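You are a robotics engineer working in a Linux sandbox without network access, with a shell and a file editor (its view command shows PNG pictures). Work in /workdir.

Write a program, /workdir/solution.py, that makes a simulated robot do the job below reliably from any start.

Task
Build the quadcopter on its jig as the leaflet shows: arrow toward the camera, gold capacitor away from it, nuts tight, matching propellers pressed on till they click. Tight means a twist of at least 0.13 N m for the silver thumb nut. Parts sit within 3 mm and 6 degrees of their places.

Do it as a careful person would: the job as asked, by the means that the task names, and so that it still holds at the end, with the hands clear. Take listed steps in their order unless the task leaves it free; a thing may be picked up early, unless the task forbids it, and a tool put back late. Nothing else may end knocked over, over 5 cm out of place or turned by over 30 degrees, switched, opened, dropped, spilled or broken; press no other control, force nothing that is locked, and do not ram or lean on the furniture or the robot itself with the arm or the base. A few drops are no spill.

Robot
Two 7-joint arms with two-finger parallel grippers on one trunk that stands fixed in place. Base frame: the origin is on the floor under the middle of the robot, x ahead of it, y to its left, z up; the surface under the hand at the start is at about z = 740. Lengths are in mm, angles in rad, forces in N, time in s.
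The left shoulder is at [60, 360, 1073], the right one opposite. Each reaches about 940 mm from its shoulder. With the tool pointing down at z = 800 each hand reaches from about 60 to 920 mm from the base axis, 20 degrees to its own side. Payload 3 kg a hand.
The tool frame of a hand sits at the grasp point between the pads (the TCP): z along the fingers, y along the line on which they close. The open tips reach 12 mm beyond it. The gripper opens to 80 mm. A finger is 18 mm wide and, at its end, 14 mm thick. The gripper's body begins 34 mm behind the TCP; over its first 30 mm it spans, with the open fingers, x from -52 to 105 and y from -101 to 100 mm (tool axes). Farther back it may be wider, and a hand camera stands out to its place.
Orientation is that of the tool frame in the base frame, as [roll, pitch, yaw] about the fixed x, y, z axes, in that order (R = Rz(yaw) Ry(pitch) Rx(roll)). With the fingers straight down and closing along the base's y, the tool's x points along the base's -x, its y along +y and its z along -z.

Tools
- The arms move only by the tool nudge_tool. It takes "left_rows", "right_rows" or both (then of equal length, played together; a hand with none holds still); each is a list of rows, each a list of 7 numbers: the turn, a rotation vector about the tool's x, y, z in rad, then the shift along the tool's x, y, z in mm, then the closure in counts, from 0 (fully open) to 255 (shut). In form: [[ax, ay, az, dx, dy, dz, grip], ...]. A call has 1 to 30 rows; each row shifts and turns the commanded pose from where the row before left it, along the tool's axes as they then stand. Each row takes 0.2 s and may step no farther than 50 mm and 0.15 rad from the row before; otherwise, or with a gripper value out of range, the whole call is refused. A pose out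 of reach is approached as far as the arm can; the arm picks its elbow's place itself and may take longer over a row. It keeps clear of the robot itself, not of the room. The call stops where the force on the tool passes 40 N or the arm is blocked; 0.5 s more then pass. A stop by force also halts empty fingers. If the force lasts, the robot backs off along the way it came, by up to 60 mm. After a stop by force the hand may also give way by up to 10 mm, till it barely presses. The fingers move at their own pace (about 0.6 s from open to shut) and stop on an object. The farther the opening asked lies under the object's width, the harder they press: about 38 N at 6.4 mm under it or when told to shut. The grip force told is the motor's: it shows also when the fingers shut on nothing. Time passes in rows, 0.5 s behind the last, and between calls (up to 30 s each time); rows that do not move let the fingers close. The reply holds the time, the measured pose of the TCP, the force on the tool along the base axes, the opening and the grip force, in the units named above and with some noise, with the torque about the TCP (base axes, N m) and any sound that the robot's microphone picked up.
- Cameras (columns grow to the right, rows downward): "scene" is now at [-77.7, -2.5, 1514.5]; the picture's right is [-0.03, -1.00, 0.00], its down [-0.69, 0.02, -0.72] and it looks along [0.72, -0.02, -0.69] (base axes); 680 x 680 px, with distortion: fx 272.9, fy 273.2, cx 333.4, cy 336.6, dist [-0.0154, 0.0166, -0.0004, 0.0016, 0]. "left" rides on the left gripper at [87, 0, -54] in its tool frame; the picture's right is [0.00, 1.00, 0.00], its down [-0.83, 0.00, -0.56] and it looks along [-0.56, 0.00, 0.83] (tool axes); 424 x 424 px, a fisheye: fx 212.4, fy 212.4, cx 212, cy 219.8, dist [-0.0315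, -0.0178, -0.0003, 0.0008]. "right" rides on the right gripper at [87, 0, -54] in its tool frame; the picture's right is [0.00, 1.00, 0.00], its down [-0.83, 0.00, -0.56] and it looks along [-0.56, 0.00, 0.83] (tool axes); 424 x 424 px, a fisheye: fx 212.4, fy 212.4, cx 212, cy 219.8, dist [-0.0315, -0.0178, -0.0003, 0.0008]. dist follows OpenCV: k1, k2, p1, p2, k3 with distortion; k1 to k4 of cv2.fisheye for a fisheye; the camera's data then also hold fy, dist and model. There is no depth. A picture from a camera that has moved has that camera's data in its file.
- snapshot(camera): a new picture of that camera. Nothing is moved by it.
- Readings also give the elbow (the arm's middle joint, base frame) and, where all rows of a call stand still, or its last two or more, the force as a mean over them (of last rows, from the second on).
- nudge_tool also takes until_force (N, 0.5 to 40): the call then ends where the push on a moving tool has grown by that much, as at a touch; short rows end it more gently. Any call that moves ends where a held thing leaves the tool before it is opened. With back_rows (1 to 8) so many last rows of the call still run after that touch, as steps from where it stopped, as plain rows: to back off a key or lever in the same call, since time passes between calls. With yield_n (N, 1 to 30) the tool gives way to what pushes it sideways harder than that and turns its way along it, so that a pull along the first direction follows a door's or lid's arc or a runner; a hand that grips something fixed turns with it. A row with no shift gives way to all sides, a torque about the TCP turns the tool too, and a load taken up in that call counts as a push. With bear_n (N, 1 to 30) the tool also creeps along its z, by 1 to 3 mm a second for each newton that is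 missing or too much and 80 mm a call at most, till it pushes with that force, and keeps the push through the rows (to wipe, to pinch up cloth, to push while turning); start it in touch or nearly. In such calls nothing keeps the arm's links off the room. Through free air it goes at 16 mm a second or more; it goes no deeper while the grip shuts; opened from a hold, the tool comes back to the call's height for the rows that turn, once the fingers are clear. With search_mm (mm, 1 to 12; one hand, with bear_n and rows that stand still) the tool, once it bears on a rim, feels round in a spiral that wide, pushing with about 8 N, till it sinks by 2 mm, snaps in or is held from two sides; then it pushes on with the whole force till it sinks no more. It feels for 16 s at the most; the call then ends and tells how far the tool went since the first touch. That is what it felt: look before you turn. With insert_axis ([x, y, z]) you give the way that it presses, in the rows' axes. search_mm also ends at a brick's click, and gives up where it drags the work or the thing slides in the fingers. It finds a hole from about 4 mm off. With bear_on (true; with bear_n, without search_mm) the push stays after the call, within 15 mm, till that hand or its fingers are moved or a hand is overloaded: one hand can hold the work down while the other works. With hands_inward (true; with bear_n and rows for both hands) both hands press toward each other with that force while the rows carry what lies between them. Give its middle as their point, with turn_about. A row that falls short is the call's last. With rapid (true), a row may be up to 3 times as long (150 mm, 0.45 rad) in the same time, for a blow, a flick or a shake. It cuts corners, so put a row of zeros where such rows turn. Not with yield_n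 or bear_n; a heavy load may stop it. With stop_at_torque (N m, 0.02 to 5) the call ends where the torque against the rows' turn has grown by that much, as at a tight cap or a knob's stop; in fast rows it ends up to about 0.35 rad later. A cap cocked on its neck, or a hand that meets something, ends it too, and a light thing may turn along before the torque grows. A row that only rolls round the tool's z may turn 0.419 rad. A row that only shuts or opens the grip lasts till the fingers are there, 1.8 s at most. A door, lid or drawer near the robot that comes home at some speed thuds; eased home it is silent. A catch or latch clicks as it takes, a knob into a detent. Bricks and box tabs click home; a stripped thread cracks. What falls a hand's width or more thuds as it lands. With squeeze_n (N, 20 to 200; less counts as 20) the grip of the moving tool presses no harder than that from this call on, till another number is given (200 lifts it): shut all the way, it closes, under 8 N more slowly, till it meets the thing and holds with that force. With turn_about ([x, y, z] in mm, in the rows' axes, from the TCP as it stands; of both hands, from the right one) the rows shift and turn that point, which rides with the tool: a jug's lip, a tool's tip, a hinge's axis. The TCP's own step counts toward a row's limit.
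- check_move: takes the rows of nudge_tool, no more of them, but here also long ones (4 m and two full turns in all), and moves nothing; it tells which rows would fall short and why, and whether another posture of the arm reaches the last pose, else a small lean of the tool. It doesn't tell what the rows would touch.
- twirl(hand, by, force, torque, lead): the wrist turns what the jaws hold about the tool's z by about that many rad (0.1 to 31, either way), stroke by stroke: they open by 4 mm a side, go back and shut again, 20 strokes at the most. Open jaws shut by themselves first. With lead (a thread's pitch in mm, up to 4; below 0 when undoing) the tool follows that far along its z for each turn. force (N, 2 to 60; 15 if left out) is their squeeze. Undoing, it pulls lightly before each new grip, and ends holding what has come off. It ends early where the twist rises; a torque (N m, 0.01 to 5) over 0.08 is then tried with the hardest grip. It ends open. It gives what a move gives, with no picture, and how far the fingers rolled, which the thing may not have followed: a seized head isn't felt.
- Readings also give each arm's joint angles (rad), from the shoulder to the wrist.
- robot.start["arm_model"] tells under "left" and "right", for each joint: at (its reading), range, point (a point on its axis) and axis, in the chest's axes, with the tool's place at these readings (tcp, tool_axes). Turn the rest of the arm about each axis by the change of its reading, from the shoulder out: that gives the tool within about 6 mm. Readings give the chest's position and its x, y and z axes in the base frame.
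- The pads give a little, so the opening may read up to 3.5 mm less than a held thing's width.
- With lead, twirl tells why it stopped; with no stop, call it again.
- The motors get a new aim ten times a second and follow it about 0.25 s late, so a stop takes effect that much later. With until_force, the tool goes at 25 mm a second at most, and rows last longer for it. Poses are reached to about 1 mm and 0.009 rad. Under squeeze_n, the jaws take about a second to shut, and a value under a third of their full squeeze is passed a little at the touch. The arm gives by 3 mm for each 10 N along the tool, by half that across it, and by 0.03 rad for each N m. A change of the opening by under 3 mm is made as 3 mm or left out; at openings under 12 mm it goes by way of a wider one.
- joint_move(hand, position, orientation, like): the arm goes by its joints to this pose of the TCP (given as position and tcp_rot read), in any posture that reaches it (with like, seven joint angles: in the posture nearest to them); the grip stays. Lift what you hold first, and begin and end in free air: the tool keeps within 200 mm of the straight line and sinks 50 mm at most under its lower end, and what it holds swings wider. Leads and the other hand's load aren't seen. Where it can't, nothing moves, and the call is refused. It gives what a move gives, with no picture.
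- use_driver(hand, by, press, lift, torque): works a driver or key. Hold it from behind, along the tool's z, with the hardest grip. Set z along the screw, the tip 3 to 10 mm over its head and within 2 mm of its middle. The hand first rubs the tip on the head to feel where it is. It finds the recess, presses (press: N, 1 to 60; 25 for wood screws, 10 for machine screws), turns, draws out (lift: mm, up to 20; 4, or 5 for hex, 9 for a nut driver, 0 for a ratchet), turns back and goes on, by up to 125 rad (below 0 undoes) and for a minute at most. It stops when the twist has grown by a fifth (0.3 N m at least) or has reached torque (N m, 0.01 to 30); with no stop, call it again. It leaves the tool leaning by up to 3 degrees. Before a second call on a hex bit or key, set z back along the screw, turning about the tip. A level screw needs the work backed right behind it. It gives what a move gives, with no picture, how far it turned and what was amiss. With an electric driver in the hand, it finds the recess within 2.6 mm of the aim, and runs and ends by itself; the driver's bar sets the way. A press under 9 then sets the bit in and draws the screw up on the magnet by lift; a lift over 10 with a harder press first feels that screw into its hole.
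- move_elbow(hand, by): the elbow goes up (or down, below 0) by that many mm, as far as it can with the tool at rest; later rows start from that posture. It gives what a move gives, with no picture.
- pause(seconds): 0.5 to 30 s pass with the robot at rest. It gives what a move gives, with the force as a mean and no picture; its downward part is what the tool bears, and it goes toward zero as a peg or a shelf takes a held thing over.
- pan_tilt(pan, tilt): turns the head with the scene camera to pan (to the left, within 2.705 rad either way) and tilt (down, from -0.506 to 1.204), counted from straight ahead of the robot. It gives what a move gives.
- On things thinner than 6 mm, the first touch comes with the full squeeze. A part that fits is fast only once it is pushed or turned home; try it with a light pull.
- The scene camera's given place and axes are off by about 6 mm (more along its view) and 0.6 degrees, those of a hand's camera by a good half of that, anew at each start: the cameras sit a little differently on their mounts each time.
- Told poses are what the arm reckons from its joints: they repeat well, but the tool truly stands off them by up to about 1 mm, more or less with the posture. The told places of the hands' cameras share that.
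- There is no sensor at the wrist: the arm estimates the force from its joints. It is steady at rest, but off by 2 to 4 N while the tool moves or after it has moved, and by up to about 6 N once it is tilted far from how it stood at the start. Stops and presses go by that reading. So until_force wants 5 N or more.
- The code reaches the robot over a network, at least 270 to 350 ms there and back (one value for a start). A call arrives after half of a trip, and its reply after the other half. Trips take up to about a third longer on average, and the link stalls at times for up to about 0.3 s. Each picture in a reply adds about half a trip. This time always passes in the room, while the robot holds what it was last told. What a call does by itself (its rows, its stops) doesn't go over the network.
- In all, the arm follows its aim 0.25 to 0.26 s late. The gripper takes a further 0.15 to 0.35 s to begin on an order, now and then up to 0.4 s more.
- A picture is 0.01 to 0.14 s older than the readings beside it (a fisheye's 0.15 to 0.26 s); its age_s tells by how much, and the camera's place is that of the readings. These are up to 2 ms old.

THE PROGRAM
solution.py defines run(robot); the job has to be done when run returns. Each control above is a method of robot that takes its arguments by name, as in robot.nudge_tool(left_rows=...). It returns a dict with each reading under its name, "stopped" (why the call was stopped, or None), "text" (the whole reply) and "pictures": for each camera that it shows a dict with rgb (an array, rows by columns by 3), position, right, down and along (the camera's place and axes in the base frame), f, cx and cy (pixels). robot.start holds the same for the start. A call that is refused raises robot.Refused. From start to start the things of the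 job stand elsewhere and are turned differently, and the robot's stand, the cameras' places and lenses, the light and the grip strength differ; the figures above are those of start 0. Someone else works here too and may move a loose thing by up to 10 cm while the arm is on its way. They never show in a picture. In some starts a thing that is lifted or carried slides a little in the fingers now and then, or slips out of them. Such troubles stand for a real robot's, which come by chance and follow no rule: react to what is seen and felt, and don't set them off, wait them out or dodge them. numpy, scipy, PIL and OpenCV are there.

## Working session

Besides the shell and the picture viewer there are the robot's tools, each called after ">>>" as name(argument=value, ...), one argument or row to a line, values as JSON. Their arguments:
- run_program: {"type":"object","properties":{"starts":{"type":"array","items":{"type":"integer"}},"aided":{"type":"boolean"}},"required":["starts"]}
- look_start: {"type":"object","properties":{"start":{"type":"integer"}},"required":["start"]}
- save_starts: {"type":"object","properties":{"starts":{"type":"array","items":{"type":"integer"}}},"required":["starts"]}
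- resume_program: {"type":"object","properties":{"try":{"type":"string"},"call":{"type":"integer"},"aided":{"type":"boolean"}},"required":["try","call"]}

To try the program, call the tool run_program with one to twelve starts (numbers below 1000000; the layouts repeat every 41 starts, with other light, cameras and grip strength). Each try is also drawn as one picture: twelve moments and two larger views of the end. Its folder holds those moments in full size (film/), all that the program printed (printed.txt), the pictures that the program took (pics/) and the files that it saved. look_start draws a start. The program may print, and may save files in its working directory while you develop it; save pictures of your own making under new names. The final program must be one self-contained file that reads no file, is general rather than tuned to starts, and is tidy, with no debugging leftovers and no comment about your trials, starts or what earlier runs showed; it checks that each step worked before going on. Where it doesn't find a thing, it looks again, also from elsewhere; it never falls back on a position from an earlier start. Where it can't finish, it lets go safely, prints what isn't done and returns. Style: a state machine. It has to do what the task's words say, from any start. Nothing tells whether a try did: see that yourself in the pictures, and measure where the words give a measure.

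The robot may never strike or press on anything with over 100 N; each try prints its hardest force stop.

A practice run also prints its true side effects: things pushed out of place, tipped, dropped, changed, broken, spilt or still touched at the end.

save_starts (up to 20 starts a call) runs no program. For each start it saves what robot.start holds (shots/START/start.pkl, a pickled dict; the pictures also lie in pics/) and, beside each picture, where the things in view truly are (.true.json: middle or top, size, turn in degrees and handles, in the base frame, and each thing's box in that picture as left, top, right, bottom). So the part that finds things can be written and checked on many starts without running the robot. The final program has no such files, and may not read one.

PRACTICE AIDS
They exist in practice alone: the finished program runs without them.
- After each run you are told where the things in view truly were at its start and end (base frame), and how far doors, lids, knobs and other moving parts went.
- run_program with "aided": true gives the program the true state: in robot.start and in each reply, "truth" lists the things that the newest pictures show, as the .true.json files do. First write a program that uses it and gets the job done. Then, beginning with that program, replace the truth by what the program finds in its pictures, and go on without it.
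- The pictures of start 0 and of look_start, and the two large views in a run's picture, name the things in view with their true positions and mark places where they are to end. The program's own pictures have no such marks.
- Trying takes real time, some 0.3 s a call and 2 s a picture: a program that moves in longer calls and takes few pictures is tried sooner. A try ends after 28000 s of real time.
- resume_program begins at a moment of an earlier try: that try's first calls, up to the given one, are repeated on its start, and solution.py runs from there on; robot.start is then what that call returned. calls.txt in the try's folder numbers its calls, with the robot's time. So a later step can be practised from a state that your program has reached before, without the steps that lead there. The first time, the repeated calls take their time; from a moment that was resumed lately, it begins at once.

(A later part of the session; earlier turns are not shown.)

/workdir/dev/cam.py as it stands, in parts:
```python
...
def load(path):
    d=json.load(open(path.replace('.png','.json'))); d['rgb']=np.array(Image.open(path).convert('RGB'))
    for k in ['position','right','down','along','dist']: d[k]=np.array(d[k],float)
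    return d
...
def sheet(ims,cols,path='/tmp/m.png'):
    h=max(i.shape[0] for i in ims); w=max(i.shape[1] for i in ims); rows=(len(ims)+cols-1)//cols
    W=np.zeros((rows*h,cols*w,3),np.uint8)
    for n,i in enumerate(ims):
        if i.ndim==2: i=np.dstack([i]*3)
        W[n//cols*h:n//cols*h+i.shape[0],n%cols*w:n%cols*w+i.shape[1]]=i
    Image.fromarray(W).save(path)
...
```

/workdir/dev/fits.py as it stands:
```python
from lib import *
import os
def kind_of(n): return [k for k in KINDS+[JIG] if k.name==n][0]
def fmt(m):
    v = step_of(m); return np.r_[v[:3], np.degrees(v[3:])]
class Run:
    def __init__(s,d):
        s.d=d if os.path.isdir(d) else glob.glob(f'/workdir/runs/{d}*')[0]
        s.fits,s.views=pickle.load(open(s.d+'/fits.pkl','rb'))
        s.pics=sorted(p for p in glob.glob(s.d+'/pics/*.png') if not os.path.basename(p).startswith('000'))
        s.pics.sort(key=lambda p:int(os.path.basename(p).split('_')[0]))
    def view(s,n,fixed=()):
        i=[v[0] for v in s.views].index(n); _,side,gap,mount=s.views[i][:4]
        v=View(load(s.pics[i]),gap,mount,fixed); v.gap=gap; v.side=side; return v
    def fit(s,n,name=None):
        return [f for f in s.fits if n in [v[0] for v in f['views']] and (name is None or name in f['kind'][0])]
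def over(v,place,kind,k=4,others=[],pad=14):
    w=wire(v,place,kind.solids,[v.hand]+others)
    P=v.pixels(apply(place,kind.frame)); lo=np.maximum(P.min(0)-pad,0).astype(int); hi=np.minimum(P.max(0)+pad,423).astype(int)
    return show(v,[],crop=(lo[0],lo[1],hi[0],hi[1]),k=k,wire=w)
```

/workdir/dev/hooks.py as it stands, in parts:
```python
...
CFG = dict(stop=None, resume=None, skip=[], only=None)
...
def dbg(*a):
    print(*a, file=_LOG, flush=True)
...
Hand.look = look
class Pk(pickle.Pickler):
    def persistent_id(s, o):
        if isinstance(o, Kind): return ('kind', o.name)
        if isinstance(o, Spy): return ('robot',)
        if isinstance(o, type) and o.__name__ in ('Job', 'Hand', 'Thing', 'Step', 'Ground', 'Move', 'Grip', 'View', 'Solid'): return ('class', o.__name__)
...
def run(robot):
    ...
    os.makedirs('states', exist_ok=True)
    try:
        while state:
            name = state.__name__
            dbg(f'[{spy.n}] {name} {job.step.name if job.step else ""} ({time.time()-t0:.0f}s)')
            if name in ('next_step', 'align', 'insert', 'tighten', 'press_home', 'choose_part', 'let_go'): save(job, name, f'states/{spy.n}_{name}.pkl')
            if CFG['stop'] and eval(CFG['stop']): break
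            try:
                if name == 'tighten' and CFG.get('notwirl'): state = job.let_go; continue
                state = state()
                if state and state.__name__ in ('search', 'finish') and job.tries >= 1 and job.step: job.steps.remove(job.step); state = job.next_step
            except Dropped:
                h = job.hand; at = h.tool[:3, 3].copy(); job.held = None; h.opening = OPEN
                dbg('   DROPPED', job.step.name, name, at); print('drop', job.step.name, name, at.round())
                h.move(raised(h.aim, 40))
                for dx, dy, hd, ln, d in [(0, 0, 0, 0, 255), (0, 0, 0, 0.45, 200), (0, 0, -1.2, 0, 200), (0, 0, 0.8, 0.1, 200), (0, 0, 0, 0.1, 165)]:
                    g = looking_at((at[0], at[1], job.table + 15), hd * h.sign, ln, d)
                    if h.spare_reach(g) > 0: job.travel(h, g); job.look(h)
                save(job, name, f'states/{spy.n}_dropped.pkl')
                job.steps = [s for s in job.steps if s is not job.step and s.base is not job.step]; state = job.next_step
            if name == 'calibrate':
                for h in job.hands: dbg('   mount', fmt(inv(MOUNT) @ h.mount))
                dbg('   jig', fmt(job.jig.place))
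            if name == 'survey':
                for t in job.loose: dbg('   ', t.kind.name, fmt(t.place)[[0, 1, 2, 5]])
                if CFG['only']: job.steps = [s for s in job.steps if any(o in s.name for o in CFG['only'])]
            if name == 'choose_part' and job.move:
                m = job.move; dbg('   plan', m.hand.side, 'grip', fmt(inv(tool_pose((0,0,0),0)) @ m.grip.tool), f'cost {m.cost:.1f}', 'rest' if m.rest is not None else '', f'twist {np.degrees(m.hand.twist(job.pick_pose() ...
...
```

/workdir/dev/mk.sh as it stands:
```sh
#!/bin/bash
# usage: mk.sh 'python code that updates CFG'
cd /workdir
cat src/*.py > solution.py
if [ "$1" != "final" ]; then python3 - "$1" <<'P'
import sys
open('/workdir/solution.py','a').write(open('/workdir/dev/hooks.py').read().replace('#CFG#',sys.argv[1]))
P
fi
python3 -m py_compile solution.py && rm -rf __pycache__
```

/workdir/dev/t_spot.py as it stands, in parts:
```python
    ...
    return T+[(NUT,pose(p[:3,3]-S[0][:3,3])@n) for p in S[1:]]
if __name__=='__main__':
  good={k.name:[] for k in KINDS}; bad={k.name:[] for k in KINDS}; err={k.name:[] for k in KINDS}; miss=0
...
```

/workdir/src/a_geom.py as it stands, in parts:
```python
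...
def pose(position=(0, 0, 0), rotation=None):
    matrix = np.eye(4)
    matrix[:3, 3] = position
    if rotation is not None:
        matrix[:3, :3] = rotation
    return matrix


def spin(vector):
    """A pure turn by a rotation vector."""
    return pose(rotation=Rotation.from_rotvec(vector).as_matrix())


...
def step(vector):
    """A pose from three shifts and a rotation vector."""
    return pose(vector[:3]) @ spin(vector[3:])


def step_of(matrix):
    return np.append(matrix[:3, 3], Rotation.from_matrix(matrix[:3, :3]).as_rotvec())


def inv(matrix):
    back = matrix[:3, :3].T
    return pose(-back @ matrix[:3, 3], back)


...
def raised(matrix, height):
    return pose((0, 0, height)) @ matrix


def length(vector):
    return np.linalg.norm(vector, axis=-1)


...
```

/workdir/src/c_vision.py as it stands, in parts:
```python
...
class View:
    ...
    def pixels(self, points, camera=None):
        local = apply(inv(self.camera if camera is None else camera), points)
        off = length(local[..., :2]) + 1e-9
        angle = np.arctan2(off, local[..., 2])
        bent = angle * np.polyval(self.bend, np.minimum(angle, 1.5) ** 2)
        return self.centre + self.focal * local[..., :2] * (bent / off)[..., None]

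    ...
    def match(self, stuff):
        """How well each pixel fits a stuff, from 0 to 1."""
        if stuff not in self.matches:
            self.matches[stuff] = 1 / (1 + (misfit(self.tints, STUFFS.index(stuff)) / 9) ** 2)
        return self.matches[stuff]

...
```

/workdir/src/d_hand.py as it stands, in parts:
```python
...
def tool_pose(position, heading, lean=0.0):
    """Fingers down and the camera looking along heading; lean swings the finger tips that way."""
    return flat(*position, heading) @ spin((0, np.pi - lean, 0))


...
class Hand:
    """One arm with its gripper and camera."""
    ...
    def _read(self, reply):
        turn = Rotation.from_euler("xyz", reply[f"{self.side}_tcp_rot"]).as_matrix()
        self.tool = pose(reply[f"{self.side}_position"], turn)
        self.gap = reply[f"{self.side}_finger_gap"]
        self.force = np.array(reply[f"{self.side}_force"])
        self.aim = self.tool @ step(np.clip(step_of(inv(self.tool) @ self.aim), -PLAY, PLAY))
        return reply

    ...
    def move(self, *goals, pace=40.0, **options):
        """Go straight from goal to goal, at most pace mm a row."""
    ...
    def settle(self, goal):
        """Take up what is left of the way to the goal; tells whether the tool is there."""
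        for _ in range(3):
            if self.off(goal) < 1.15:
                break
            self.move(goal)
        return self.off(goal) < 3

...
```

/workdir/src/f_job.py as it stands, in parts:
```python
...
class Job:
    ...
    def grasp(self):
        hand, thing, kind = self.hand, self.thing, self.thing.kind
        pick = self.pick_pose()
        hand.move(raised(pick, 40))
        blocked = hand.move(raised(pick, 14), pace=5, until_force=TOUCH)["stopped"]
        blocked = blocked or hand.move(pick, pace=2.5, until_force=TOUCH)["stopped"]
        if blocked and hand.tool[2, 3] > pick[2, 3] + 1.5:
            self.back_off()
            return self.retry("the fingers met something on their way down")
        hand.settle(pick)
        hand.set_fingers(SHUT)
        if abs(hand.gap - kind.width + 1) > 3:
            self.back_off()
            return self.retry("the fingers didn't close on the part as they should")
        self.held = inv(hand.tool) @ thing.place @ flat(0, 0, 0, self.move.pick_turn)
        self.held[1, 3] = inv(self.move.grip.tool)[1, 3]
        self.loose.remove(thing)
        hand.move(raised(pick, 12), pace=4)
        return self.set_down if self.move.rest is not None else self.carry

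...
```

```bash
cd /workdir; python3 - <<'E'
p='dev/hooks.py'; s=open(p).read()
s=s.replace("class Pk(pickle","""_RNG = np.random.default_rng(int(time.time() * 1e3) % 100000 + os.getpid())
_DROP = dict(arm=False)
_play = Hand._play
def play(self, poses, **options):
    if _DROP['arm'] and len(poses) > 4:
        _DROP['arm'] = False
        k = int(_RNG.integers(2, min(len(poses), 27)))
        chain = [self.aim] + poses[:k + 3]
        rows = [[*map(float, np.roll(step_of(inv(a) @ b), 3)), 255 if i < k else 60] for i, (a, b) in enumerate(zip(chain, chain[1:]))]
        rows += [[0] * 6 + [60]] * 2
        self.aim = chain[-1]
        self._read(self.robot.nudge_tool(**{f'{self.side}_rows': rows[-30:] if len(rows) <= 30 else rows[:30]}))
        self.opening = self.gap
        dbg(f'   INDUCED DROP at row {k} of {len(poses)}', poses[min(k + 1, len(poses) - 1)][:3, 3])
        raise Dropped
    return _play(self, poses, **options)
Hand._play = play
class Pk(pickle""")
s=s.replace("""            try:
                if name == 'tighten'""","""            if name == 'carry' and CFG.get('drop') and eval(CFG['drop']): _DROP['arm'] = True
            try:
                if name == 'tighten'""")
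s=s.replace("; print('drop', job.step.name, name, at.round())","")
s=s.replace("[(0, 0, 0, 0, 255), (0, 0, 0, 0.45, 200), (0, 0, -1.2, 0, 200), (0, 0, 0.8, 0.1, 200), (0, 0, 0, 0.1, 165)]","[(0, 0, 0, 0, 240), (0, 0, 0, 0.45, 190), (0, 0, -1.2, 0, 190), (0, 0, 0.8, 0.1, 190)]")
s=s.replace("job.steps = [s for s in job.steps if s is not job.step and s.base is not job.step]; state = job.next_step","job.steps = [s for s in job.steps if s is not job.step]; state = job.next_step\n                for s in job.steps:\n                    if s.base is job.step: s.seat = s.base.seat @ s.seat; s.base = None; s.gone = True")
open(p,'w').write(s)
E
dev/mk.sh "CFG.update(notwirl=True, drop=\"job.step.kind in (NUT, SLEEVE, PLATE, FLIGHT_CONTROLLER, SPEED_CONTROLLER, *PROPELLERS.values()) or _RNG.random()<0.7\"); print=lambda *a:None"; python3 -c "
import json;d=json.load(open('shots/1/pics/000_left.true.json'));print(d if isinstance(d,dict) else d[-1])" 2>&1 | cut -c1-600; ls shots/1/*
```

```text
{'time_s': 0.0, 'things': [{'name': 'orange motor arm', 'centre': [650.0, 333.0, 778.0], 'size': [126.0, 28.0, 33.0], 'yaw': 1.0, 'tilt': 0, 'foot_top_z': [762.0, 795.0], 'box': [224, 154, 242, 231]}, {'name': 'green motor arm', 'centre': [651.0, 273.0, 778.0], 'size': [126.0, 28.0, 33.0], 'yaw': 1.0, 'tilt': 0, 'foot_top_z': [762.0, 795.0], 'box': [187, 155, 205, 232]}, {'name': 'orange motor arm', 'centre': [653.0, 153.0, 778.0], 'size': [126.0, 28.0, 33.0], 'yaw': 1.0, 'tilt': 0, 'foot_top_z': [762.0, 795.0], 'box': [113, 159, 142, 232]}, {'name': 'green motor arm', 'centre': [652.0, 213.0,
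shots/1/start.pkl

shots/1/pics:
000_left.json
000_left.png
000_left.true.json
000_right.json
000_right.png
000_right.true.json
000_scene.json
000_scene.png
000_scene.true.json
```

>>> run_program(
  starts=[7,9,10,11],
  aided=true,
)

```text
start 7: the program crashed; ended at 0 s after 0 calls; force stops 0; side effects: none; picture: runs/013_start7/film.png
truly, at the start (base frame, mm): orange motor arm middle [628.0, 425.0, 778.0], turned 7.0 degrees; green motor arm middle [635.0, 365.0, 778.0], turned 7.0 degrees; orange motor arm middle [649.0, 246.0, 778.0], turned 7.0 degrees; green motor arm middle [642.0, 306.0, 778.0], turned 7.0 degrees; speed controller middle [791.0, -299.0, 763.0], turned -108.0 degrees; flight controller middle [873.0, -325.0, 763.0], turned -108.0 degrees; top plate middle [796.0, -432.0, 765.0], turned -108.0 degrees; red sleeve middle [716.0, -258.0, 763.0], turned -108.0 degrees; red sleeve middle [697.0, -315.0, 763.0], turned -108.0 degrees; red sleeve middle [679.0, -372.0, 763.0], turned -108.0 degrees; red sleeve middle [660.0, -429.0, 763.0], turned -108.0 degrees; small orange propeller middle [822.0, 332.0, 750.0], turned -3.0 degrees; small green propeller middle [820.0, 459.0, 750.0], turned 16.0 degrees; small orange propeller middle [841.0, 292.0, 750.0], turned -3.0 degrees; small green propeller middle [801.0, 231.0, 750.0], turned 3.0 degrees; silver thumb nut middle [654.0, -238.0, 755.0], turned 162.0 degrees
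truly, at the end (base frame, mm): orange motor arm middle [628.0, 425.0, 778.0], turned 7.0 degrees; green motor arm middle [635.0, 365.0, 778.0], turned 7.0 degrees; orange motor arm middle [649.0, 246.0, 778.0], turned 7.0 degrees; green motor arm middle [642.0, 306.0, 778.0], turned 7.0 degrees; speed controller middle [791.0, -299.0, 763.0], turned -108.0 degrees; flight controller middle [873.0, -325.0, 763.0], turned -108.0 degrees; top plate middle [796.0, -432.0, 765.0], turned -108.0 degrees; red sleeve middle [716.0, -258.0, 763.0], turned -108.0 degrees; red sleeve middle [697.0, -315.0, 763.0], turned -108.0 degrees; red sleeve middle [679.0, -372.0, 763.0], turned -108.0 degrees; red sleeve middle [660.0, -429.0, 763.0], turned -108.0 degrees; small orange propeller middle [822.0, 332.0, 750.0], turned -3.0 degrees; small green propeller middle [820.0, 459.0, 750.0], turned 16.0 degrees; small orange propeller middle [841.0, 292.0, 750.0], turned -3.0 degrees; small green propeller middle [801.0, 231.0, 750.0], turned 3.0 degrees; silver thumb nut middle [654.0, -238.0, 755.0], turned 162.0 degrees
Traceback (most recent call last):
  File "solution.py", line 1403, in run
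    dbg(f'[{spy.n}] {name} {job.step.name if job.step else ""} ({time.time()-t0:.0f}s)')
    ~~~^^^^^^^^^^^^^^^^^^^^^^^^^^^^^^^^^^^^^^^^^^^^^^^^^^^^^^^^^^^^^^^^^^^^^^^^^^^^^^^^^
  File "solution.py", line 1321, in dbg
    print(*a, file=_LOG, flush=True)
    ~~~~~^^^^^^^^^^^^^^^^^^^^^^^^^^^
TypeError: <lambda>() got an unexpected keyword argument 'file'

start 9: the program crashed; ended at 0 s after 0 calls; force stops 0; side effects: none; picture: runs/013_start9/film.png
truly, at the start (base frame, mm): orange motor arm middle [650.0, 433.0, 778.0], turned -5.0 degrees; green motor arm middle [645.0, 373.0, 778.0], turned -5.0 degrees; orange motor arm middle [635.0, 254.0, 778.0], turned -5.0 degrees; green motor arm middle [640.0, 313.0, 778.0], turned -5.0 degrees; speed controller middle [754.0, -215.0, 763.0], turned -75.0 degrees; flight controller middle [837.0, -193.0, 763.0], turned -75.0 degrees; top plate middle [830.0, -324.0, 765.0], turned -75.0 degrees; red sleeve middle [669.0, -222.0, 763.0], turned -75.0 degrees; red sleeve middle [684.0, -280.0, 763.0], turned -75.0 degrees; red sleeve middle [700.0, -338.0, 763.0], turned -75.0 degrees; red sleeve middle [715.0, -396.0, 763.0], turned -75.0 degrees; small orange propeller middle [804.0, 346.0, 750.0], turned 21.0 degrees; small green propeller middle [833.0, 428.0, 750.0], turned -17.0 degrees; small orange propeller middle [855.0, 164.0, 750.0], turned -12.0 degrees; small green propeller middle [880.0, 225.0, 750.0], turned 12.0 degrees; silver thumb nut middle [606.0, -238.0, 755.0], turned -165.0 degrees
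truly, at the end (base frame, mm): orange motor arm middle [650.0, 433.0, 778.0], turned -5.0 degrees; green motor arm middle [645.0, 373.0, 778.0], turned -5.0 degrees; orange motor arm middle [635.0, 254.0, 778.0], turned -5.0 degrees; green motor arm middle [640.0, 313.0, 778.0], turned -5.0 degrees; speed controller middle [754.0, -215.0, 763.0], turned -75.0 degrees; flight controller middle [837.0, -193.0, 763.0], turned -75.0 degrees; top plate middle [830.0, -324.0, 765.0], turned -75.0 degrees; red sleeve middle [669.0, -222.0, 763.0], turned -75.0 degrees; red sleeve middle [684.0, -280.0, 763.0], turned -75.0 degrees; red sleeve middle [700.0, -338.0, 763.0], turned -75.0 degrees; red sleeve middle [715.0, -396.0, 763.0], turned -75.0 degrees; small orange propeller middle [804.0, 346.0, 750.0], turned 21.0 degrees; small green propeller middle [833.0, 428.0, 750.0], turned -17.0 degrees; small orange propeller middle [855.0, 164.0, 750.0], turned -12.0 degrees; small green propeller middle [880.0, 225.0, 750.0], turned 12.0 degrees; silver thumb nut middle [606.0, -238.0, 755.0], turned -165.0 degrees
Traceback (most recent call last):
  File "solution.py", line 1403, in run
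    dbg(f'[{spy.n}] {name} {job.step.name if job.step else ""} ({time.time()-t0:.0f}s)')
    ~~~^^^^^^^^^^^^^^^^^^^^^^^^^^^^^^^^^^^^^^^^^^^^^^^^^^^^^^^^^^^^^^^^^^^^^^^^^^^^^^^^^
  File "solution.py", line 1321, in dbg
    print(*a, file=_LOG, flush=True)
    ~~~~~^^^^^^^^^^^^^^^^^^^^^^^^^^^
TypeError: <lambda>() got an unexpected keyword argument 'file'

start 10: the program crashed; ended at 0 s after 0 calls; force stops 0; side effects: none; picture: runs/013_start10/film.png
truly, at the start (base frame, mm): orange motor arm middle [638.0, 354.0, 778.0], turned 11.0 degrees; green motor arm middle [650.0, 295.0, 778.0], turned 11.0 degrees; orange motor arm middle [674.0, 177.0, 778.0], turned 11.0 degrees; green motor arm middle [662.0, 236.0, 778.0], turned 11.0 degrees; speed controller middle [786.0, -276.0, 763.0], turned -78.0 degrees; flight controller middle [870.0, -258.0, 763.0], turned -78.0 degrees; top plate middle [857.0, -388.0, 765.0], turned -78.0 degrees; red sleeve middle [700.0, -280.0, 763.0], turned -78.0 degrees; red sleeve middle [713.0, -338.0, 763.0], turned -78.0 degrees; red sleeve middle [726.0, -397.0, 763.0], turned -78.0 degrees; red sleeve middle [739.0, -456.0, 763.0], turned -78.0 degrees; small orange propeller middle [836.0, 339.0, 750.0], turned -1.0 degrees; small green propeller middle [862.0, 443.0, 750.0], turned -26.0 degrees; small orange propeller middle [835.0, 286.0, 750.0], turned 4.0 degrees; small green propeller middle [757.0, 94.0, 750.0], turned 0.0 degrees; silver thumb nut middle [637.0, -294.0, 755.0], turned -168.0 degrees
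truly, at the end (base frame, mm): orange motor arm middle [638.0, 354.0, 778.0], turned 11.0 degrees; green motor arm middle [650.0, 295.0, 778.0], turned 11.0 degrees; orange motor arm middle [674.0, 177.0, 778.0], turned 11.0 degrees; green motor arm middle [662.0, 236.0, 778.0], turned 11.0 degrees; speed controller middle [786.0, -276.0, 763.0], turned -78.0 degrees; flight controller middle [870.0, -258.0, 763.0], turned -78.0 degrees; top plate middle [857.0, -388.0, 765.0], turned -78.0 degrees; red sleeve middle [700.0, -280.0, 763.0], turned -78.0 degrees; red sleeve middle [713.0, -338.0, 763.0], turned -78.0 degrees; red sleeve middle [726.0, -397.0, 763.0], turned -78.0 degrees; red sleeve middle [739.0, -456.0, 763.0], turned -78.0 degrees; small orange propeller middle [836.0, 339.0, 750.0], turned -1.0 degrees; small green propeller middle [862.0, 443.0, 750.0], turned -26.0 degrees; small orange propeller middle [835.0, 286.0, 750.0], turned 4.0 degrees; small green propeller middle [757.0, 94.0, 750.0], turned 0.0 degrees; silver thumb nut middle [637.0, -294.0, 755.0], turned -168.0 degrees
Traceback (most recent call last):
  File "solution.py", line 1403, in run
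    dbg(f'[{spy.n}] {name} {job.step.name if job.step else ""} ({time.time()-t0:.0f}s)')
    ~~~^^^^^^^^^^^^^^^^^^^^^^^^^^^^^^^^^^^^^^^^^^^^^^^^^^^^^^^^^^^^^^^^^^^^^^^^^^^^^^^^^
  File "solution.py", line 1321, in dbg
    print(*a, file=_LOG, flush=True)
    ~~~~~^^^^^^^^^^^^^^^^^^^^^^^^^^^
TypeError: <lambda>() got an unexpected keyword argument 'file'

start 11: the program crashed; ended at 0 s after 0 calls; force stops 0; side effects: none; picture: runs/013_start11/film.png
truly, at the start (base frame, mm): orange motor arm middle [678.0, 360.0, 778.0], turned -13.0 degrees; green motor arm middle [665.0, 302.0, 778.0], turned -13.0 degrees; orange motor arm middle [639.0, 185.0, 778.0], turned -13.0 degrees; green motor arm middle [652.0, 243.0, 778.0], turned -13.0 degrees; speed controller middle [804.0, -217.0, 763.0], turned -106.0 degrees; flight controller middle [887.0, -240.0, 763.0], turned -106.0 degrees; top plate middle [814.0, -349.0, 765.0], turned -106.0 degrees; red sleeve middle [727.0, -179.0, 763.0], turned -106.0 degrees; red sleeve middle [711.0, -237.0, 763.0], turned -106.0 degrees; red sleeve middle [695.0, -295.0, 763.0], turned -106.0 degrees; red sleeve middle [678.0, -352.0, 763.0], turned -106.0 degrees; small orange propeller middle [832.0, 323.0, 750.0], turned -2.0 degrees; small green propeller middle [751.0, 458.0, 750.0], turned 14.0 degrees; small orange propeller middle [849.0, 284.0, 750.0], turned -4.0 degrees; small green propeller middle [871.0, 219.0, 750.0], turned 25.0 degrees; silver thumb nut middle [665.0, -162.0, 755.0], turned 164.0 degrees
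truly, at the end (base frame, mm): orange motor arm middle [678.0, 360.0, 778.0], turned -13.0 degrees; green motor arm middle [665.0, 302.0, 778.0], turned -13.0 degrees; orange motor arm middle [639.0, 185.0, 778.0], turned -13.0 degrees; green motor arm middle [652.0, 243.0, 778.0], turned -13.0 degrees; speed controller middle [804.0, -217.0, 763.0], turned -106.0 degrees; flight controller middle [887.0, -240.0, 763.0], turned -106.0 degrees; top plate middle [814.0, -349.0, 765.0], turned -106.0 degrees; red sleeve middle [727.0, -179.0, 763.0], turned -106.0 degrees; red sleeve middle [711.0, -237.0, 763.0], turned -106.0 degrees; red sleeve middle [695.0, -295.0, 763.0], turned -106.0 degrees; red sleeve middle [678.0, -352.0, 763.0], turned -106.0 degrees; small orange propeller middle [832.0, 323.0, 750.0], turned -2.0 degrees; small green propeller middle [751.0, 458.0, 750.0], turned 14.0 degrees; small orange propeller middle [849.0, 284.0, 750.0], turned -4.0 degrees; small green propeller middle [871.0, 219.0, 750.0], turned 25.0 degrees; silver thumb nut middle [665.0, -162.0, 755.0], turned 164.0 degrees
Traceback (most recent call last):
  File "solution.py", line 1403, in run
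    dbg(f'[{spy.n}] {name} {job.step.name if job.step else ""} ({time.time()-t0:.0f}s)')
    ~~~^^^^^^^^^^^^^^^^^^^^^^^^^^^^^^^^^^^^^^^^^^^^^^^^^^^^^^^^^^^^^^^^^^^^^^^^^^^^^^^^^
  File "solution.py", line 1321, in dbg
    print(*a, file=_LOG, flush=True)
    ~~~~~^^^^^^^^^^^^^^^^^^^^^^^^^^^
TypeError: <lambda>() got an unexpected keyword argument 'file'
```

```bash
cd /workdir; rm -rf runs/013_*; dev/mk.sh "CFG.update(notwirl=True, drop=\"job.step.kind in (NUT, SLEEVE, PLATE, FLIGHT_CONTROLLER, SPEED_CONTROLLER, *PROPELLERS.values()) or _RNG.random()<0.7\")"; tail -75 solution.py | head -30 >/dev/null
```

```text
(no output)
```

>>> run_program(
  starts=[7,9,11],
  aided=true,
)

```text
start 7: the program ran to its end; ended at 1128 s after 577 calls; force stops 0; side effects: none; picture: runs/014_start7/film.png
truly, at the start (base frame, mm): orange motor arm middle [628.0, 425.0, 778.0], turned 7.0 degrees; green motor arm middle [635.0, 365.0, 778.0], turned 7.0 degrees; orange motor arm middle [649.0, 246.0, 778.0], turned 7.0 degrees; green motor arm middle [642.0, 306.0, 778.0], turned 7.0 degrees; speed controller middle [791.0, -299.0, 763.0], turned -108.0 degrees; flight controller middle [873.0, -325.0, 763.0], turned -108.0 degrees; top plate middle [796.0, -432.0, 765.0], turned -108.0 degrees; red sleeve middle [716.0, -258.0, 763.0], turned -108.0 degrees; red sleeve middle [697.0, -315.0, 763.0], turned -108.0 degrees; red sleeve middle [679.0, -372.0, 763.0], turned -108.0 degrees; red sleeve middle [660.0, -429.0, 763.0], turned -108.0 degrees; small orange propeller middle [822.0, 332.0, 750.0], turned -3.0 degrees; small green propeller middle [820.0, 459.0, 750.0], turned 16.0 degrees; small orange propeller middle [841.0, 292.0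, 750.0], turned -3.0 degrees; small green propeller middle [801.0, 231.0, 750.0], turned 3.0 degrees; silver thumb nut middle [654.0, -238.0, 755.0], turned 162.0 degrees
truly, at the end (base frame, mm): orange motor arm middle [700.0, 53.0, 797.0], turned 134.0 degrees; green motor arm middle [660.0, 109.0, 784.0], turned -85.0 degrees; orange motor arm middle [802.0, -133.0, 751.0], turned 158.0 degrees; green motor arm middle [807.0, 15.0, 773.0], turned 27.0 degrees; speed controller middle [793.0, -298.0, 763.0], turned -110.0 degrees; flight controller middle [748.0, -164.0, 745.0], turned -99.0 degrees; top plate middle [719.0, -75.0, 776.0], turned -92.0 degrees; red sleeve middle [721.0, -99.0, 755.0], turned -109.0 degrees; red sleeve middle [687.0, -279.0, 763.0], turned -119.0 degrees; red sleeve middle [680.0, -109.0, 755.0], turned -110.0 degrees; small orange propeller middle [599.0, 56.0, 749.0], turned -88.0 degrees; small green propeller middle [777.0, 448.0, 750.0], turned 17.0 degrees; small orange propeller middle [584.0, 1.0, 750.0], turned -47.0 degrees; small green propeller middle [837.0, 88.0, 773.0], turned 45.0 degrees; silver thumb nut middle [681.0, 37.0, 749.0], turned 88.0 degrees; silver thumb nut middle [656.0, -241.0, 755.0], turned 169.0 degrees
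far left propeller: the part lies differently than it seemed
The quadcopter is built.

start 9: the program ran to its end; ended at 428 s after 221 calls; force stops 0; side effects: none; picture: runs/014_start9/film.png
truly, at the start (base frame, mm): orange motor arm middle [650.0, 433.0, 778.0], turned -5.0 degrees; green motor arm middle [645.0, 373.0, 778.0], turned -5.0 degrees; orange motor arm middle [635.0, 254.0, 778.0], turned -5.0 degrees; green motor arm middle [640.0, 313.0, 778.0], turned -5.0 degrees; speed controller middle [754.0, -215.0, 763.0], turned -75.0 degrees; flight controller middle [837.0, -193.0, 763.0], turned -75.0 degrees; top plate middle [830.0, -324.0, 765.0], turned -75.0 degrees; red sleeve middle [669.0, -222.0, 763.0], turned -75.0 degrees; red sleeve middle [684.0, -280.0, 763.0], turned -75.0 degrees; red sleeve middle [700.0, -338.0, 763.0], turned -75.0 degrees; red sleeve middle [715.0, -396.0, 763.0], turned -75.0 degrees; small orange propeller middle [804.0, 346.0, 750.0], turned 21.0 degrees; small green propeller middle [833.0, 428.0, 750.0], turned -17.0 degrees; small orange propeller middle [855.0, 164.0, 750.0], turned -12.0 degrees; small green propeller middle [880.0, 225.0, 750.0], turned 12.0 degrees; silver thumb nut middle [606.0, -238.0, 755.0], turned -165.0 degrees
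truly, at the end (base frame, mm): orange motor arm middle [694.0, 56.0, 809.0], turned 135.0 degrees; green motor arm middle [697.0, -54.0, 779.0], turned -135.0 degrees; orange motor arm middle [597.0, -19.0, 756.0], turned 38.0 degrees; green motor arm middle [696.0, 173.0, 756.0], turned 25.0 degrees; speed controller middle [754.0, -215.0, 763.0], turned -75.0 degrees; flight controller middle [837.0, -193.0, 763.0], turned -75.0 degrees; top plate middle [830.0, -324.0, 765.0], turned -75.0 degrees; red sleeve middle [669.0, -222.0, 763.0], turned -75.0 degrees; red sleeve middle [684.0, -280.0, 763.0], turned -75.0 degrees; red sleeve middle [700.0, -338.0, 763.0], turned -75.0 degrees; red sleeve middle [715.0, -396.0, 763.0], turned -75.0 degrees; small orange propeller middle [804.0, 346.0, 750.0], turned 21.0 degrees; small green propeller middle [833.0, 428.0, 750.0], turned -17.0 degrees; small orange propeller middle [855.0, 164.0, 750.0], turned -12.0 degrees; small green propeller middle [880.0, 225.0, 750.0], turned 12.0 degrees; silver thumb nut middle [606.0, -238.0, 755.0], turned -165.0 degrees
No speed controller is to be seen.
Not done: speed controller, flight controller, far left sleeve, far right sleeve, near right sleeve, near left sleeve, top plate, far left nut, far right nut, near right nut, near left nut, far left propeller, far right propeller, near right propeller, near left propeller

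start 11: the program ran to its end; ended at 1039 s after 553 calls; force stops 0; side effects: none; picture: runs/014_start11/film.png
truly, at the start (base frame, mm): orange motor arm middle [678.0, 360.0, 778.0], turned -13.0 degrees; green motor arm middle [665.0, 302.0, 778.0], turned -13.0 degrees; orange motor arm middle [639.0, 185.0, 778.0], turned -13.0 degrees; green motor arm middle [652.0, 243.0, 778.0], turned -13.0 degrees; speed controller middle [804.0, -217.0, 763.0], turned -106.0 degrees; flight controller middle [887.0, -240.0, 763.0], turned -106.0 degrees; top plate middle [814.0, -349.0, 765.0], turned -106.0 degrees; red sleeve middle [727.0, -179.0, 763.0], turned -106.0 degrees; red sleeve middle [711.0, -237.0, 763.0], turned -106.0 degrees; red sleeve middle [695.0, -295.0, 763.0], turned -106.0 degrees; red sleeve middle [678.0, -352.0, 763.0], turned -106.0 degrees; small orange propeller middle [832.0, 323.0, 750.0], turned -2.0 degrees; small green propeller middle [751.0, 458.0, 750.0], turned 14.0 degrees; small orange propeller middle [849.0, 284.0, 750.0], turned -4.0 degrees; small green propeller middle [871.0, 219.0, 750.0], turned 25.0 degrees; silver thumb nut middle [665.0, -162.0, 755.0], turned 164.0 degrees
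truly, at the end (base frame, mm): orange motor arm middle [679.0, 361.0, 778.0], turned -13.0 degrees; green motor arm middle [697.0, -54.0, 779.0], turned -135.0 degrees; orange motor arm middle [804.0, -54.0, 779.0], turned -45.0 degrees; green motor arm middle [664.0, 218.0, 778.0], turned -5.0 degrees; speed controller middle [773.0, -217.0, 760.0], turned -101.0 degrees; flight controller middle [744.0, -2.0, 780.0], turned -86.0 degrees; top plate middle [812.0, -351.0, 765.0], turned -106.0 degrees; red sleeve middle [707.0, -95.0, 755.0], turned -103.0 degrees; red sleeve middle [719.0, -111.0, 746.0], turned -22.0 degrees; red sleeve middle [718.0, -32.0, 784.0], turned -91.0 degrees; red sleeve middle [679.0, -353.0, 763.0], turned -106.0 degrees; small orange propeller middle [785.0, 325.0, 750.0], turned 4.0 degrees; small green propeller middle [665.0, 119.0, 750.0], turned -22.0 degrees; small orange propeller middle [622.0, -12.0, 750.0], turned -47.0 degrees; small green propeller middle [856.0, 70.0, 748.0], turned 71.0 degrees; silver thumb nut middle [774.0, 24.0, 773.0], turned 110.0 degrees
far right motor arm: the fingers met something on their way down
The quadcopter is built.
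```

```bash
cd /workdir/dev; export OMP_NUM_THREADS=1; cat > drops.py <<'E'
from fits import *
import re
def drops(d):
    r=Run(d); L=open(r.d+'/log.txt').read().splitlines(); out=[]; last=0
    for i,l in enumerate(L):
        m=re.match(r'\[(\d+)\]',l)
        if m: last=int(m[1])
        if 'DROPPED' in l:
            nxt=int(re.match(r'\[(\d+)\]',[x for x in L[i:] if x.startswith('[')][0])[1])
            name=l.split('DROPPED ')[1].split(' carry')[0].split(' set_down')[0]
            at=np.array(l.split('[')[1].strip(' ]').split(),float)
            ns=[v[0] for v in r.views if last<v[0]<=nxt]
            key=name.split()[-1]; key={'controller':name}.get(key,key)
            before=[t for v in r.views if v[0]<=last for t in v[4] or []]
            ts=[t for v in r.views if v[0] in ns for t in v[4] if key in t['name']]
            new=[t for t in ts if not any(b['name']==t['name'] and length(np.subtract(b['centre'],t['centre']))<1.5 for b in before)]
            t=min(new,key=lambda t:length(np.subtract(t['centre'][:2],at[:2]))) if new else None
            out.append((r,name,at,ns,t,'INDUCED' in L[i-1]))
    return out
if __name__=='__main__':
    ims=[]
    for d in ['014_start7','014_start9','014_start11','012_start0']:
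        for r,name,at,ns,t,ind in drops(d):
            c=np.array(t['centre']) if t else np.r_[at[:2],765]
            print(d[-2:],name[-12:],'' if ind else 'REAL',at.round(), t and (c.astype(int).tolist(),t['tilt']),sep=' ')
            v=r.view(ns[1 if len(ns)>1 else 0]); p=v.pixels(c); h=int(212*(75 if 'arm' in name or 'prop' in name or 'plate' in name else 45)/length(c-v.camera[:3,3]))
            im=cv2.getRectSubPix(v.rgb,(2*h,2*h),tuple(map(float,p))); im=cv2.resize(gam(np.clip(im*190,0,255),.75),(200,200),interpolation=cv2.INTER_CUBIC)[::-1,::-1].copy()
            cv2.putText(im,f'{d[-2:]} {name[-6:]} {t and t["tilt"]}',(2,12),0,.45,(255,255,0),1); ims.append(im)
    sheet(ims,8)
E
python3 drops.py | awk '{printf "%s | ", $0} NR%2==0{print ""}' | tr -s ' '
```

```text
t7 ft motor arm [807. 58. 828.] ([806, 56, 809], 31) | t7 ht motor arm [702. -69. 841.] ([802, -133, 751], 90) | 
t7 ht motor arm [663. 63. 836.] ([659, 110, 779], 0) | t7 d controller [ 779. -273. 841.] ([793, -298, 763], 0) | 
t7 t controller [ 733. -115. 842.] ([748, -164, 745], 0) | t7 left sleeve [781. 31. 845.] ([812, 19, 755], 142) | 
t7 right sleeve [724. -58. 853.] ([721, -99, 755], 0) | t7 right sleeve [ 691. -251. 853.] ([687, -279, 763], 0) | 
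t7 left sleeve [681. -59. 852.] ([680, -109, 755], 0) | t7 top plate [708. -22. 843.] ([719, -75, 776], 5) | 
t7 far left nut [705. 49. 845.] ([681, 37, 749], 90) | t7 ar right nut [ 667. -208. 845.] None | 
t7 ar right nut [ 630. -306. 843.] None | t7 ear left nut [672. -57. 845.] None | 
t7 ft propeller [835. 88. 818.] ([837, 88, 773], 0) | t7 ht propeller [619. -25. 843.] None | 
t7 ht propeller [770. 406. 841.] ([777, 448, 750], 0) | t7 ft propeller [662. 86. 820.] ([599, 56, 749], 96) | 
t9 ft motor arm [719. 131. 837.] ([696, 173, 756], 0) | t9 ht motor arm [626. -28. 841.] ([597, -19, 756], 0) | 
t9 ft motor arm [697. 55. 826.] ([694, 56, 809], 31) | 11 ft motor arm [682. 190. 837.] ([664, 217, 778], 0) | 
11 ft motor arm [680. 346. 836.] None | 11 d controller [ 761. -176. 841.] ([773, -217, 760], 19) | 
11 t controller [747. -0. 810.] ([743, -2, 780], 48) | 11 left sleeve [705. -36. 854.] ([716, -92, 755], 0) | 
11 right sleeve [744. -49. 852.] ([707, -95, 755], 0) | 11 right sleeve [718. -33. 843.] ([718, -32, 784], 0) | 
11 left sleeve [ 679. -304. 852.] None | 11 top plate [ 784. -328. 842.] ([812, -351, 765], 0) | 
11 far left nut [782. 31. 835.] ([774, 24, 773], 90) | 11 ar right nut [715. -79. 845.] None | 
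11 ar right nut [ 669. -168. 844.] None | 11 ear left nut [718. 31. 833.] None | 
11 ft propeller [837. 87. 817.] ([856, 70, 748], 90) | 11 ht propeller [658. -45. 843.] ([622, -12, 750], 0) | 
11 ht propeller [669. 45. 841.] ([665, 119, 750], 0) | 11 ft propeller [766. 282. 841.] ([785, 325, 750], 153) | 
t0 top plate REAL [ 776. -306. 845.] ([783, -337, 755], 0) | 
```

View /tmp/m.png

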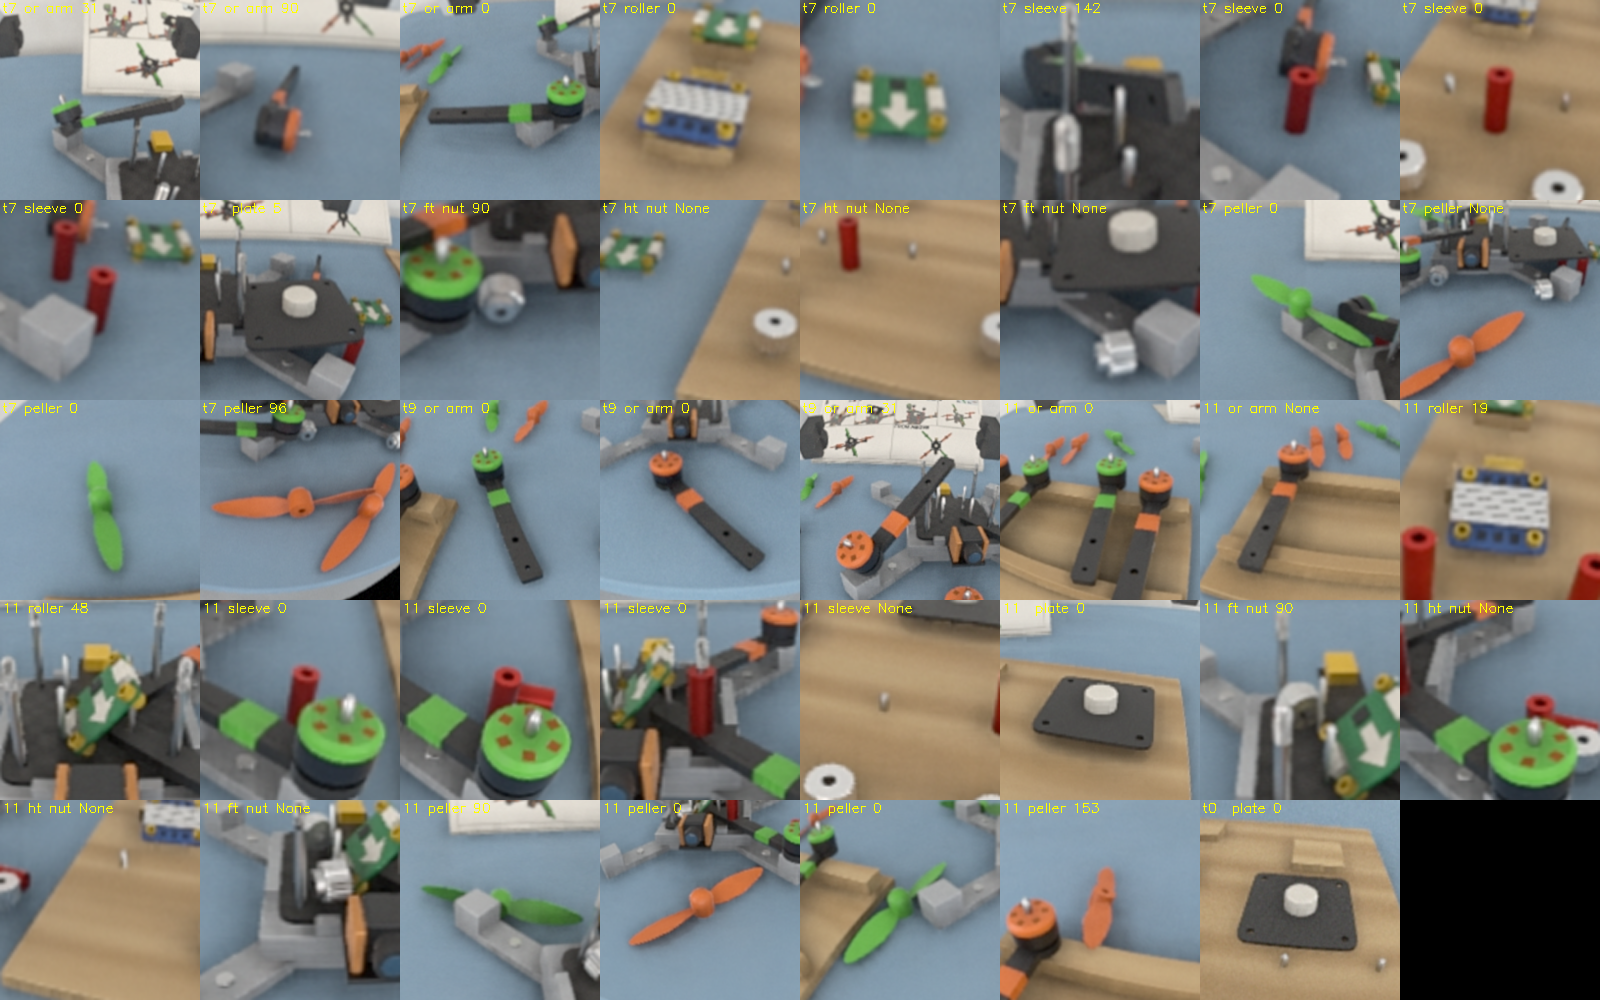

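```bash
cd /workdir/dev; export OMP_NUM_THREADS=1; python3 - <<'E'
from fits import *
ims=[]
def crop(v,c,mm,n=260):
    p=v.pixels(np.array(c,float)); h=int(212*mm/length(c-v.camera[:3,3]))
    im=cv2.getRectSubPix(v.rgb,(2*h,2*h),tuple(map(float,p))); return cv2.resize(gam(np.clip(im*190,0,255),.75),(n,n),interpolation=cv2.INTER_CUBIC)[::-1,::-1].copy()
for d in ['012_start8','012_start3','011_start1']:
    r=Run(d); fs=[f for f in r.fits if f['kind']==['thumb nut']]
    two=[f for f in fs if len(f['views'])==2][0]; i=[id(f) for f in fs].index(id(two))
    for n in two['views']: ims.append(crop(r.view(n[0]),two['out'][:3,3]+(0,0,8),22))
    for f in fs[i+1:]:
        if len(f['views'])==1 and f['out'][2,3]>790 and len(ims)%6 in (2,3) and (len(ims)%6==2 or f['out'][2,3]<810): ims.append(crop(r.view(f['views'][0][0]),f['out'][:3,3]+(0,0,8),22))
    from drops import drops
    rr,name,at,ns,t,ind=[x for x in drops('014_start7' if d!='012_start3' else '014_start11') if 'nut' in x[1] and x[4]][0]
    for n in (ns[1:3] if d!='011_start1' else [ns[0],ns[-1]]): ims.append(crop(rr.view(n),np.array(t['centre']),22))
sheet(ims,6)
E
```

```text
(no output)
```

View /tmp/m.png

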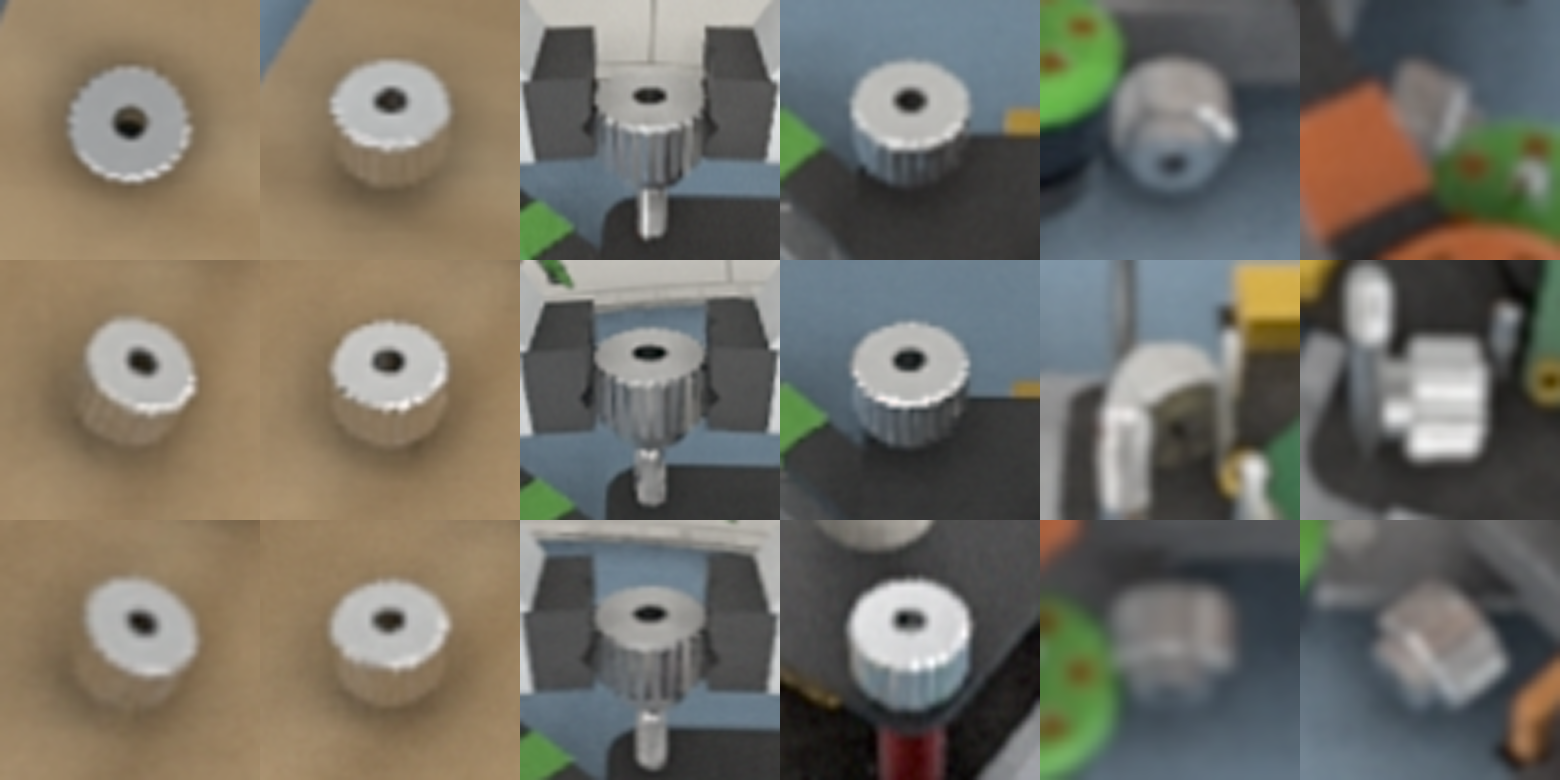

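```bash
cd /workdir; cat src/a_geom.py src/b_models.py src/c_vision.py src/d_hand.py > solution.py; cat >> solution.py <<'E'
def run(robot):
    np.set_printoptions(precision=2, suppress=True, linewidth=200)
    f=open('log.txt','w'); h=Hand(robot,'left'); rng=np.random.default_rng(0)
    def res(g):
        v=step_of(h.tool@inv(g)); return np.r_[(h.tool-g)[:3,3],np.degrees(v[3:])]
    for mode in ('plain','jog','jogfast'):
        for k in range(6):
            g=tool_pose((720+rng.uniform(0,90),rng.uniform(20,150),930),rng.uniform(-1,1),rng.choice([0,.2,.35]))
            h.move(g@step(rng.normal(size=6)*([.8]*3+[.004]*3)))
            if mode=='plain': h.settle(g)
            else:
                s=1 if mode=='jog' else 1.6
                h._play([pose(g[:3,3]+s*np.array((2.6,2.6,2.6)),spin(s*np.array((.021,.021,.021)))[:3,:3]@g[:3,:3]),g])
            a=res(g); g=raised(g,-8); h.move(g,pace=1.5 if k%2 else 2.7,until_force=7); b=res(g)
            g=raised(g,-40); h.move(g,pace=1.5 if k%2 else 4,until_force=7); c=res(g)
            print(mode,a,b[:3],c,file=f)
E
```

```text
(no output)
```

>>> run_program(
  starts=[8],
  aided=true,
)

```text
start 8: the program ran to its end; ended at 194 s after 76 calls; force stops 0; side effects: none; picture: runs/015_start8/film.png
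truly, at the start (base frame, mm): orange motor arm middle [662.0, 367.0, 778.0], turned -10.0 degrees; green motor arm middle [651.0, 308.0, 778.0], turned -10.0 degrees; orange motor arm middle [631.0, 190.0, 778.0], turned -10.0 degrees; green motor arm middle [641.0, 249.0, 778.0], turned -10.0 degrees; speed controller middle [757.0, -272.0, 763.0], turned -96.0 degrees; flight controller middle [842.0, -280.0, 763.0], turned -96.0 degrees; top plate middle [790.0, -401.0, 765.0], turned -96.0 degrees; red sleeve middle [675.0, -249.0, 763.0], turned -96.0 degrees; red sleeve middle [669.0, -308.0, 763.0], turned -96.0 degrees; red sleeve middle [663.0, -368.0, 763.0], turned -96.0 degrees; red sleeve middle [657.0, -428.0, 763.0], turned -96.0 degrees; small orange propeller middle [863.0, 323.0, 750.0], turned 2.0 degrees; small green propeller middle [844.0, 361.0, 750.0], turned 0.0 degrees; small orange propeller middle [873.0, 264.0, 750.0], turned 0.0 degrees; small green propeller middle [829.0, 195.0, 750.0], turned 7.0 degrees; silver thumb nut middle [610.0, -242.0, 755.0], turned 174.0 degrees
truly, at the end (base frame, mm): orange motor arm middle [662.0, 367.0, 778.0], turned -10.0 degrees; green motor arm middle [651.0, 308.0, 778.0], turned -10.0 degrees; orange motor arm middle [631.0, 190.0, 778.0], turned -10.0 degrees; green motor arm middle [641.0, 249.0, 778.0], turned -10.0 degrees; speed controller middle [757.0, -272.0, 763.0], turned -96.0 degrees; flight controller middle [842.0, -280.0, 763.0], turned -96.0 degrees; top plate middle [790.0, -401.0, 765.0], turned -96.0 degrees; red sleeve middle [675.0, -249.0, 763.0], turned -96.0 degrees; red sleeve middle [669.0, -308.0, 763.0], turned -96.0 degrees; red sleeve middle [663.0, -368.0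, 763.0], turned -96.0 degrees; red sleeve middle [657.0, -428.0, 763.0], turned -96.0 degrees; small orange propeller middle [863.0, 323.0, 750.0], turned 2.0 degrees; small green propeller middle [844.0, 361.0, 750.0], turned 0.0 degrees; small orange propeller middle [873.0, 264.0, 750.0], turned 0.0 degrees; small green propeller middle [829.0, 195.0, 750.0], turned 7.0 degrees; silver thumb nut middle [610.0, -242.0, 755.0], turned 174.0 degrees
```

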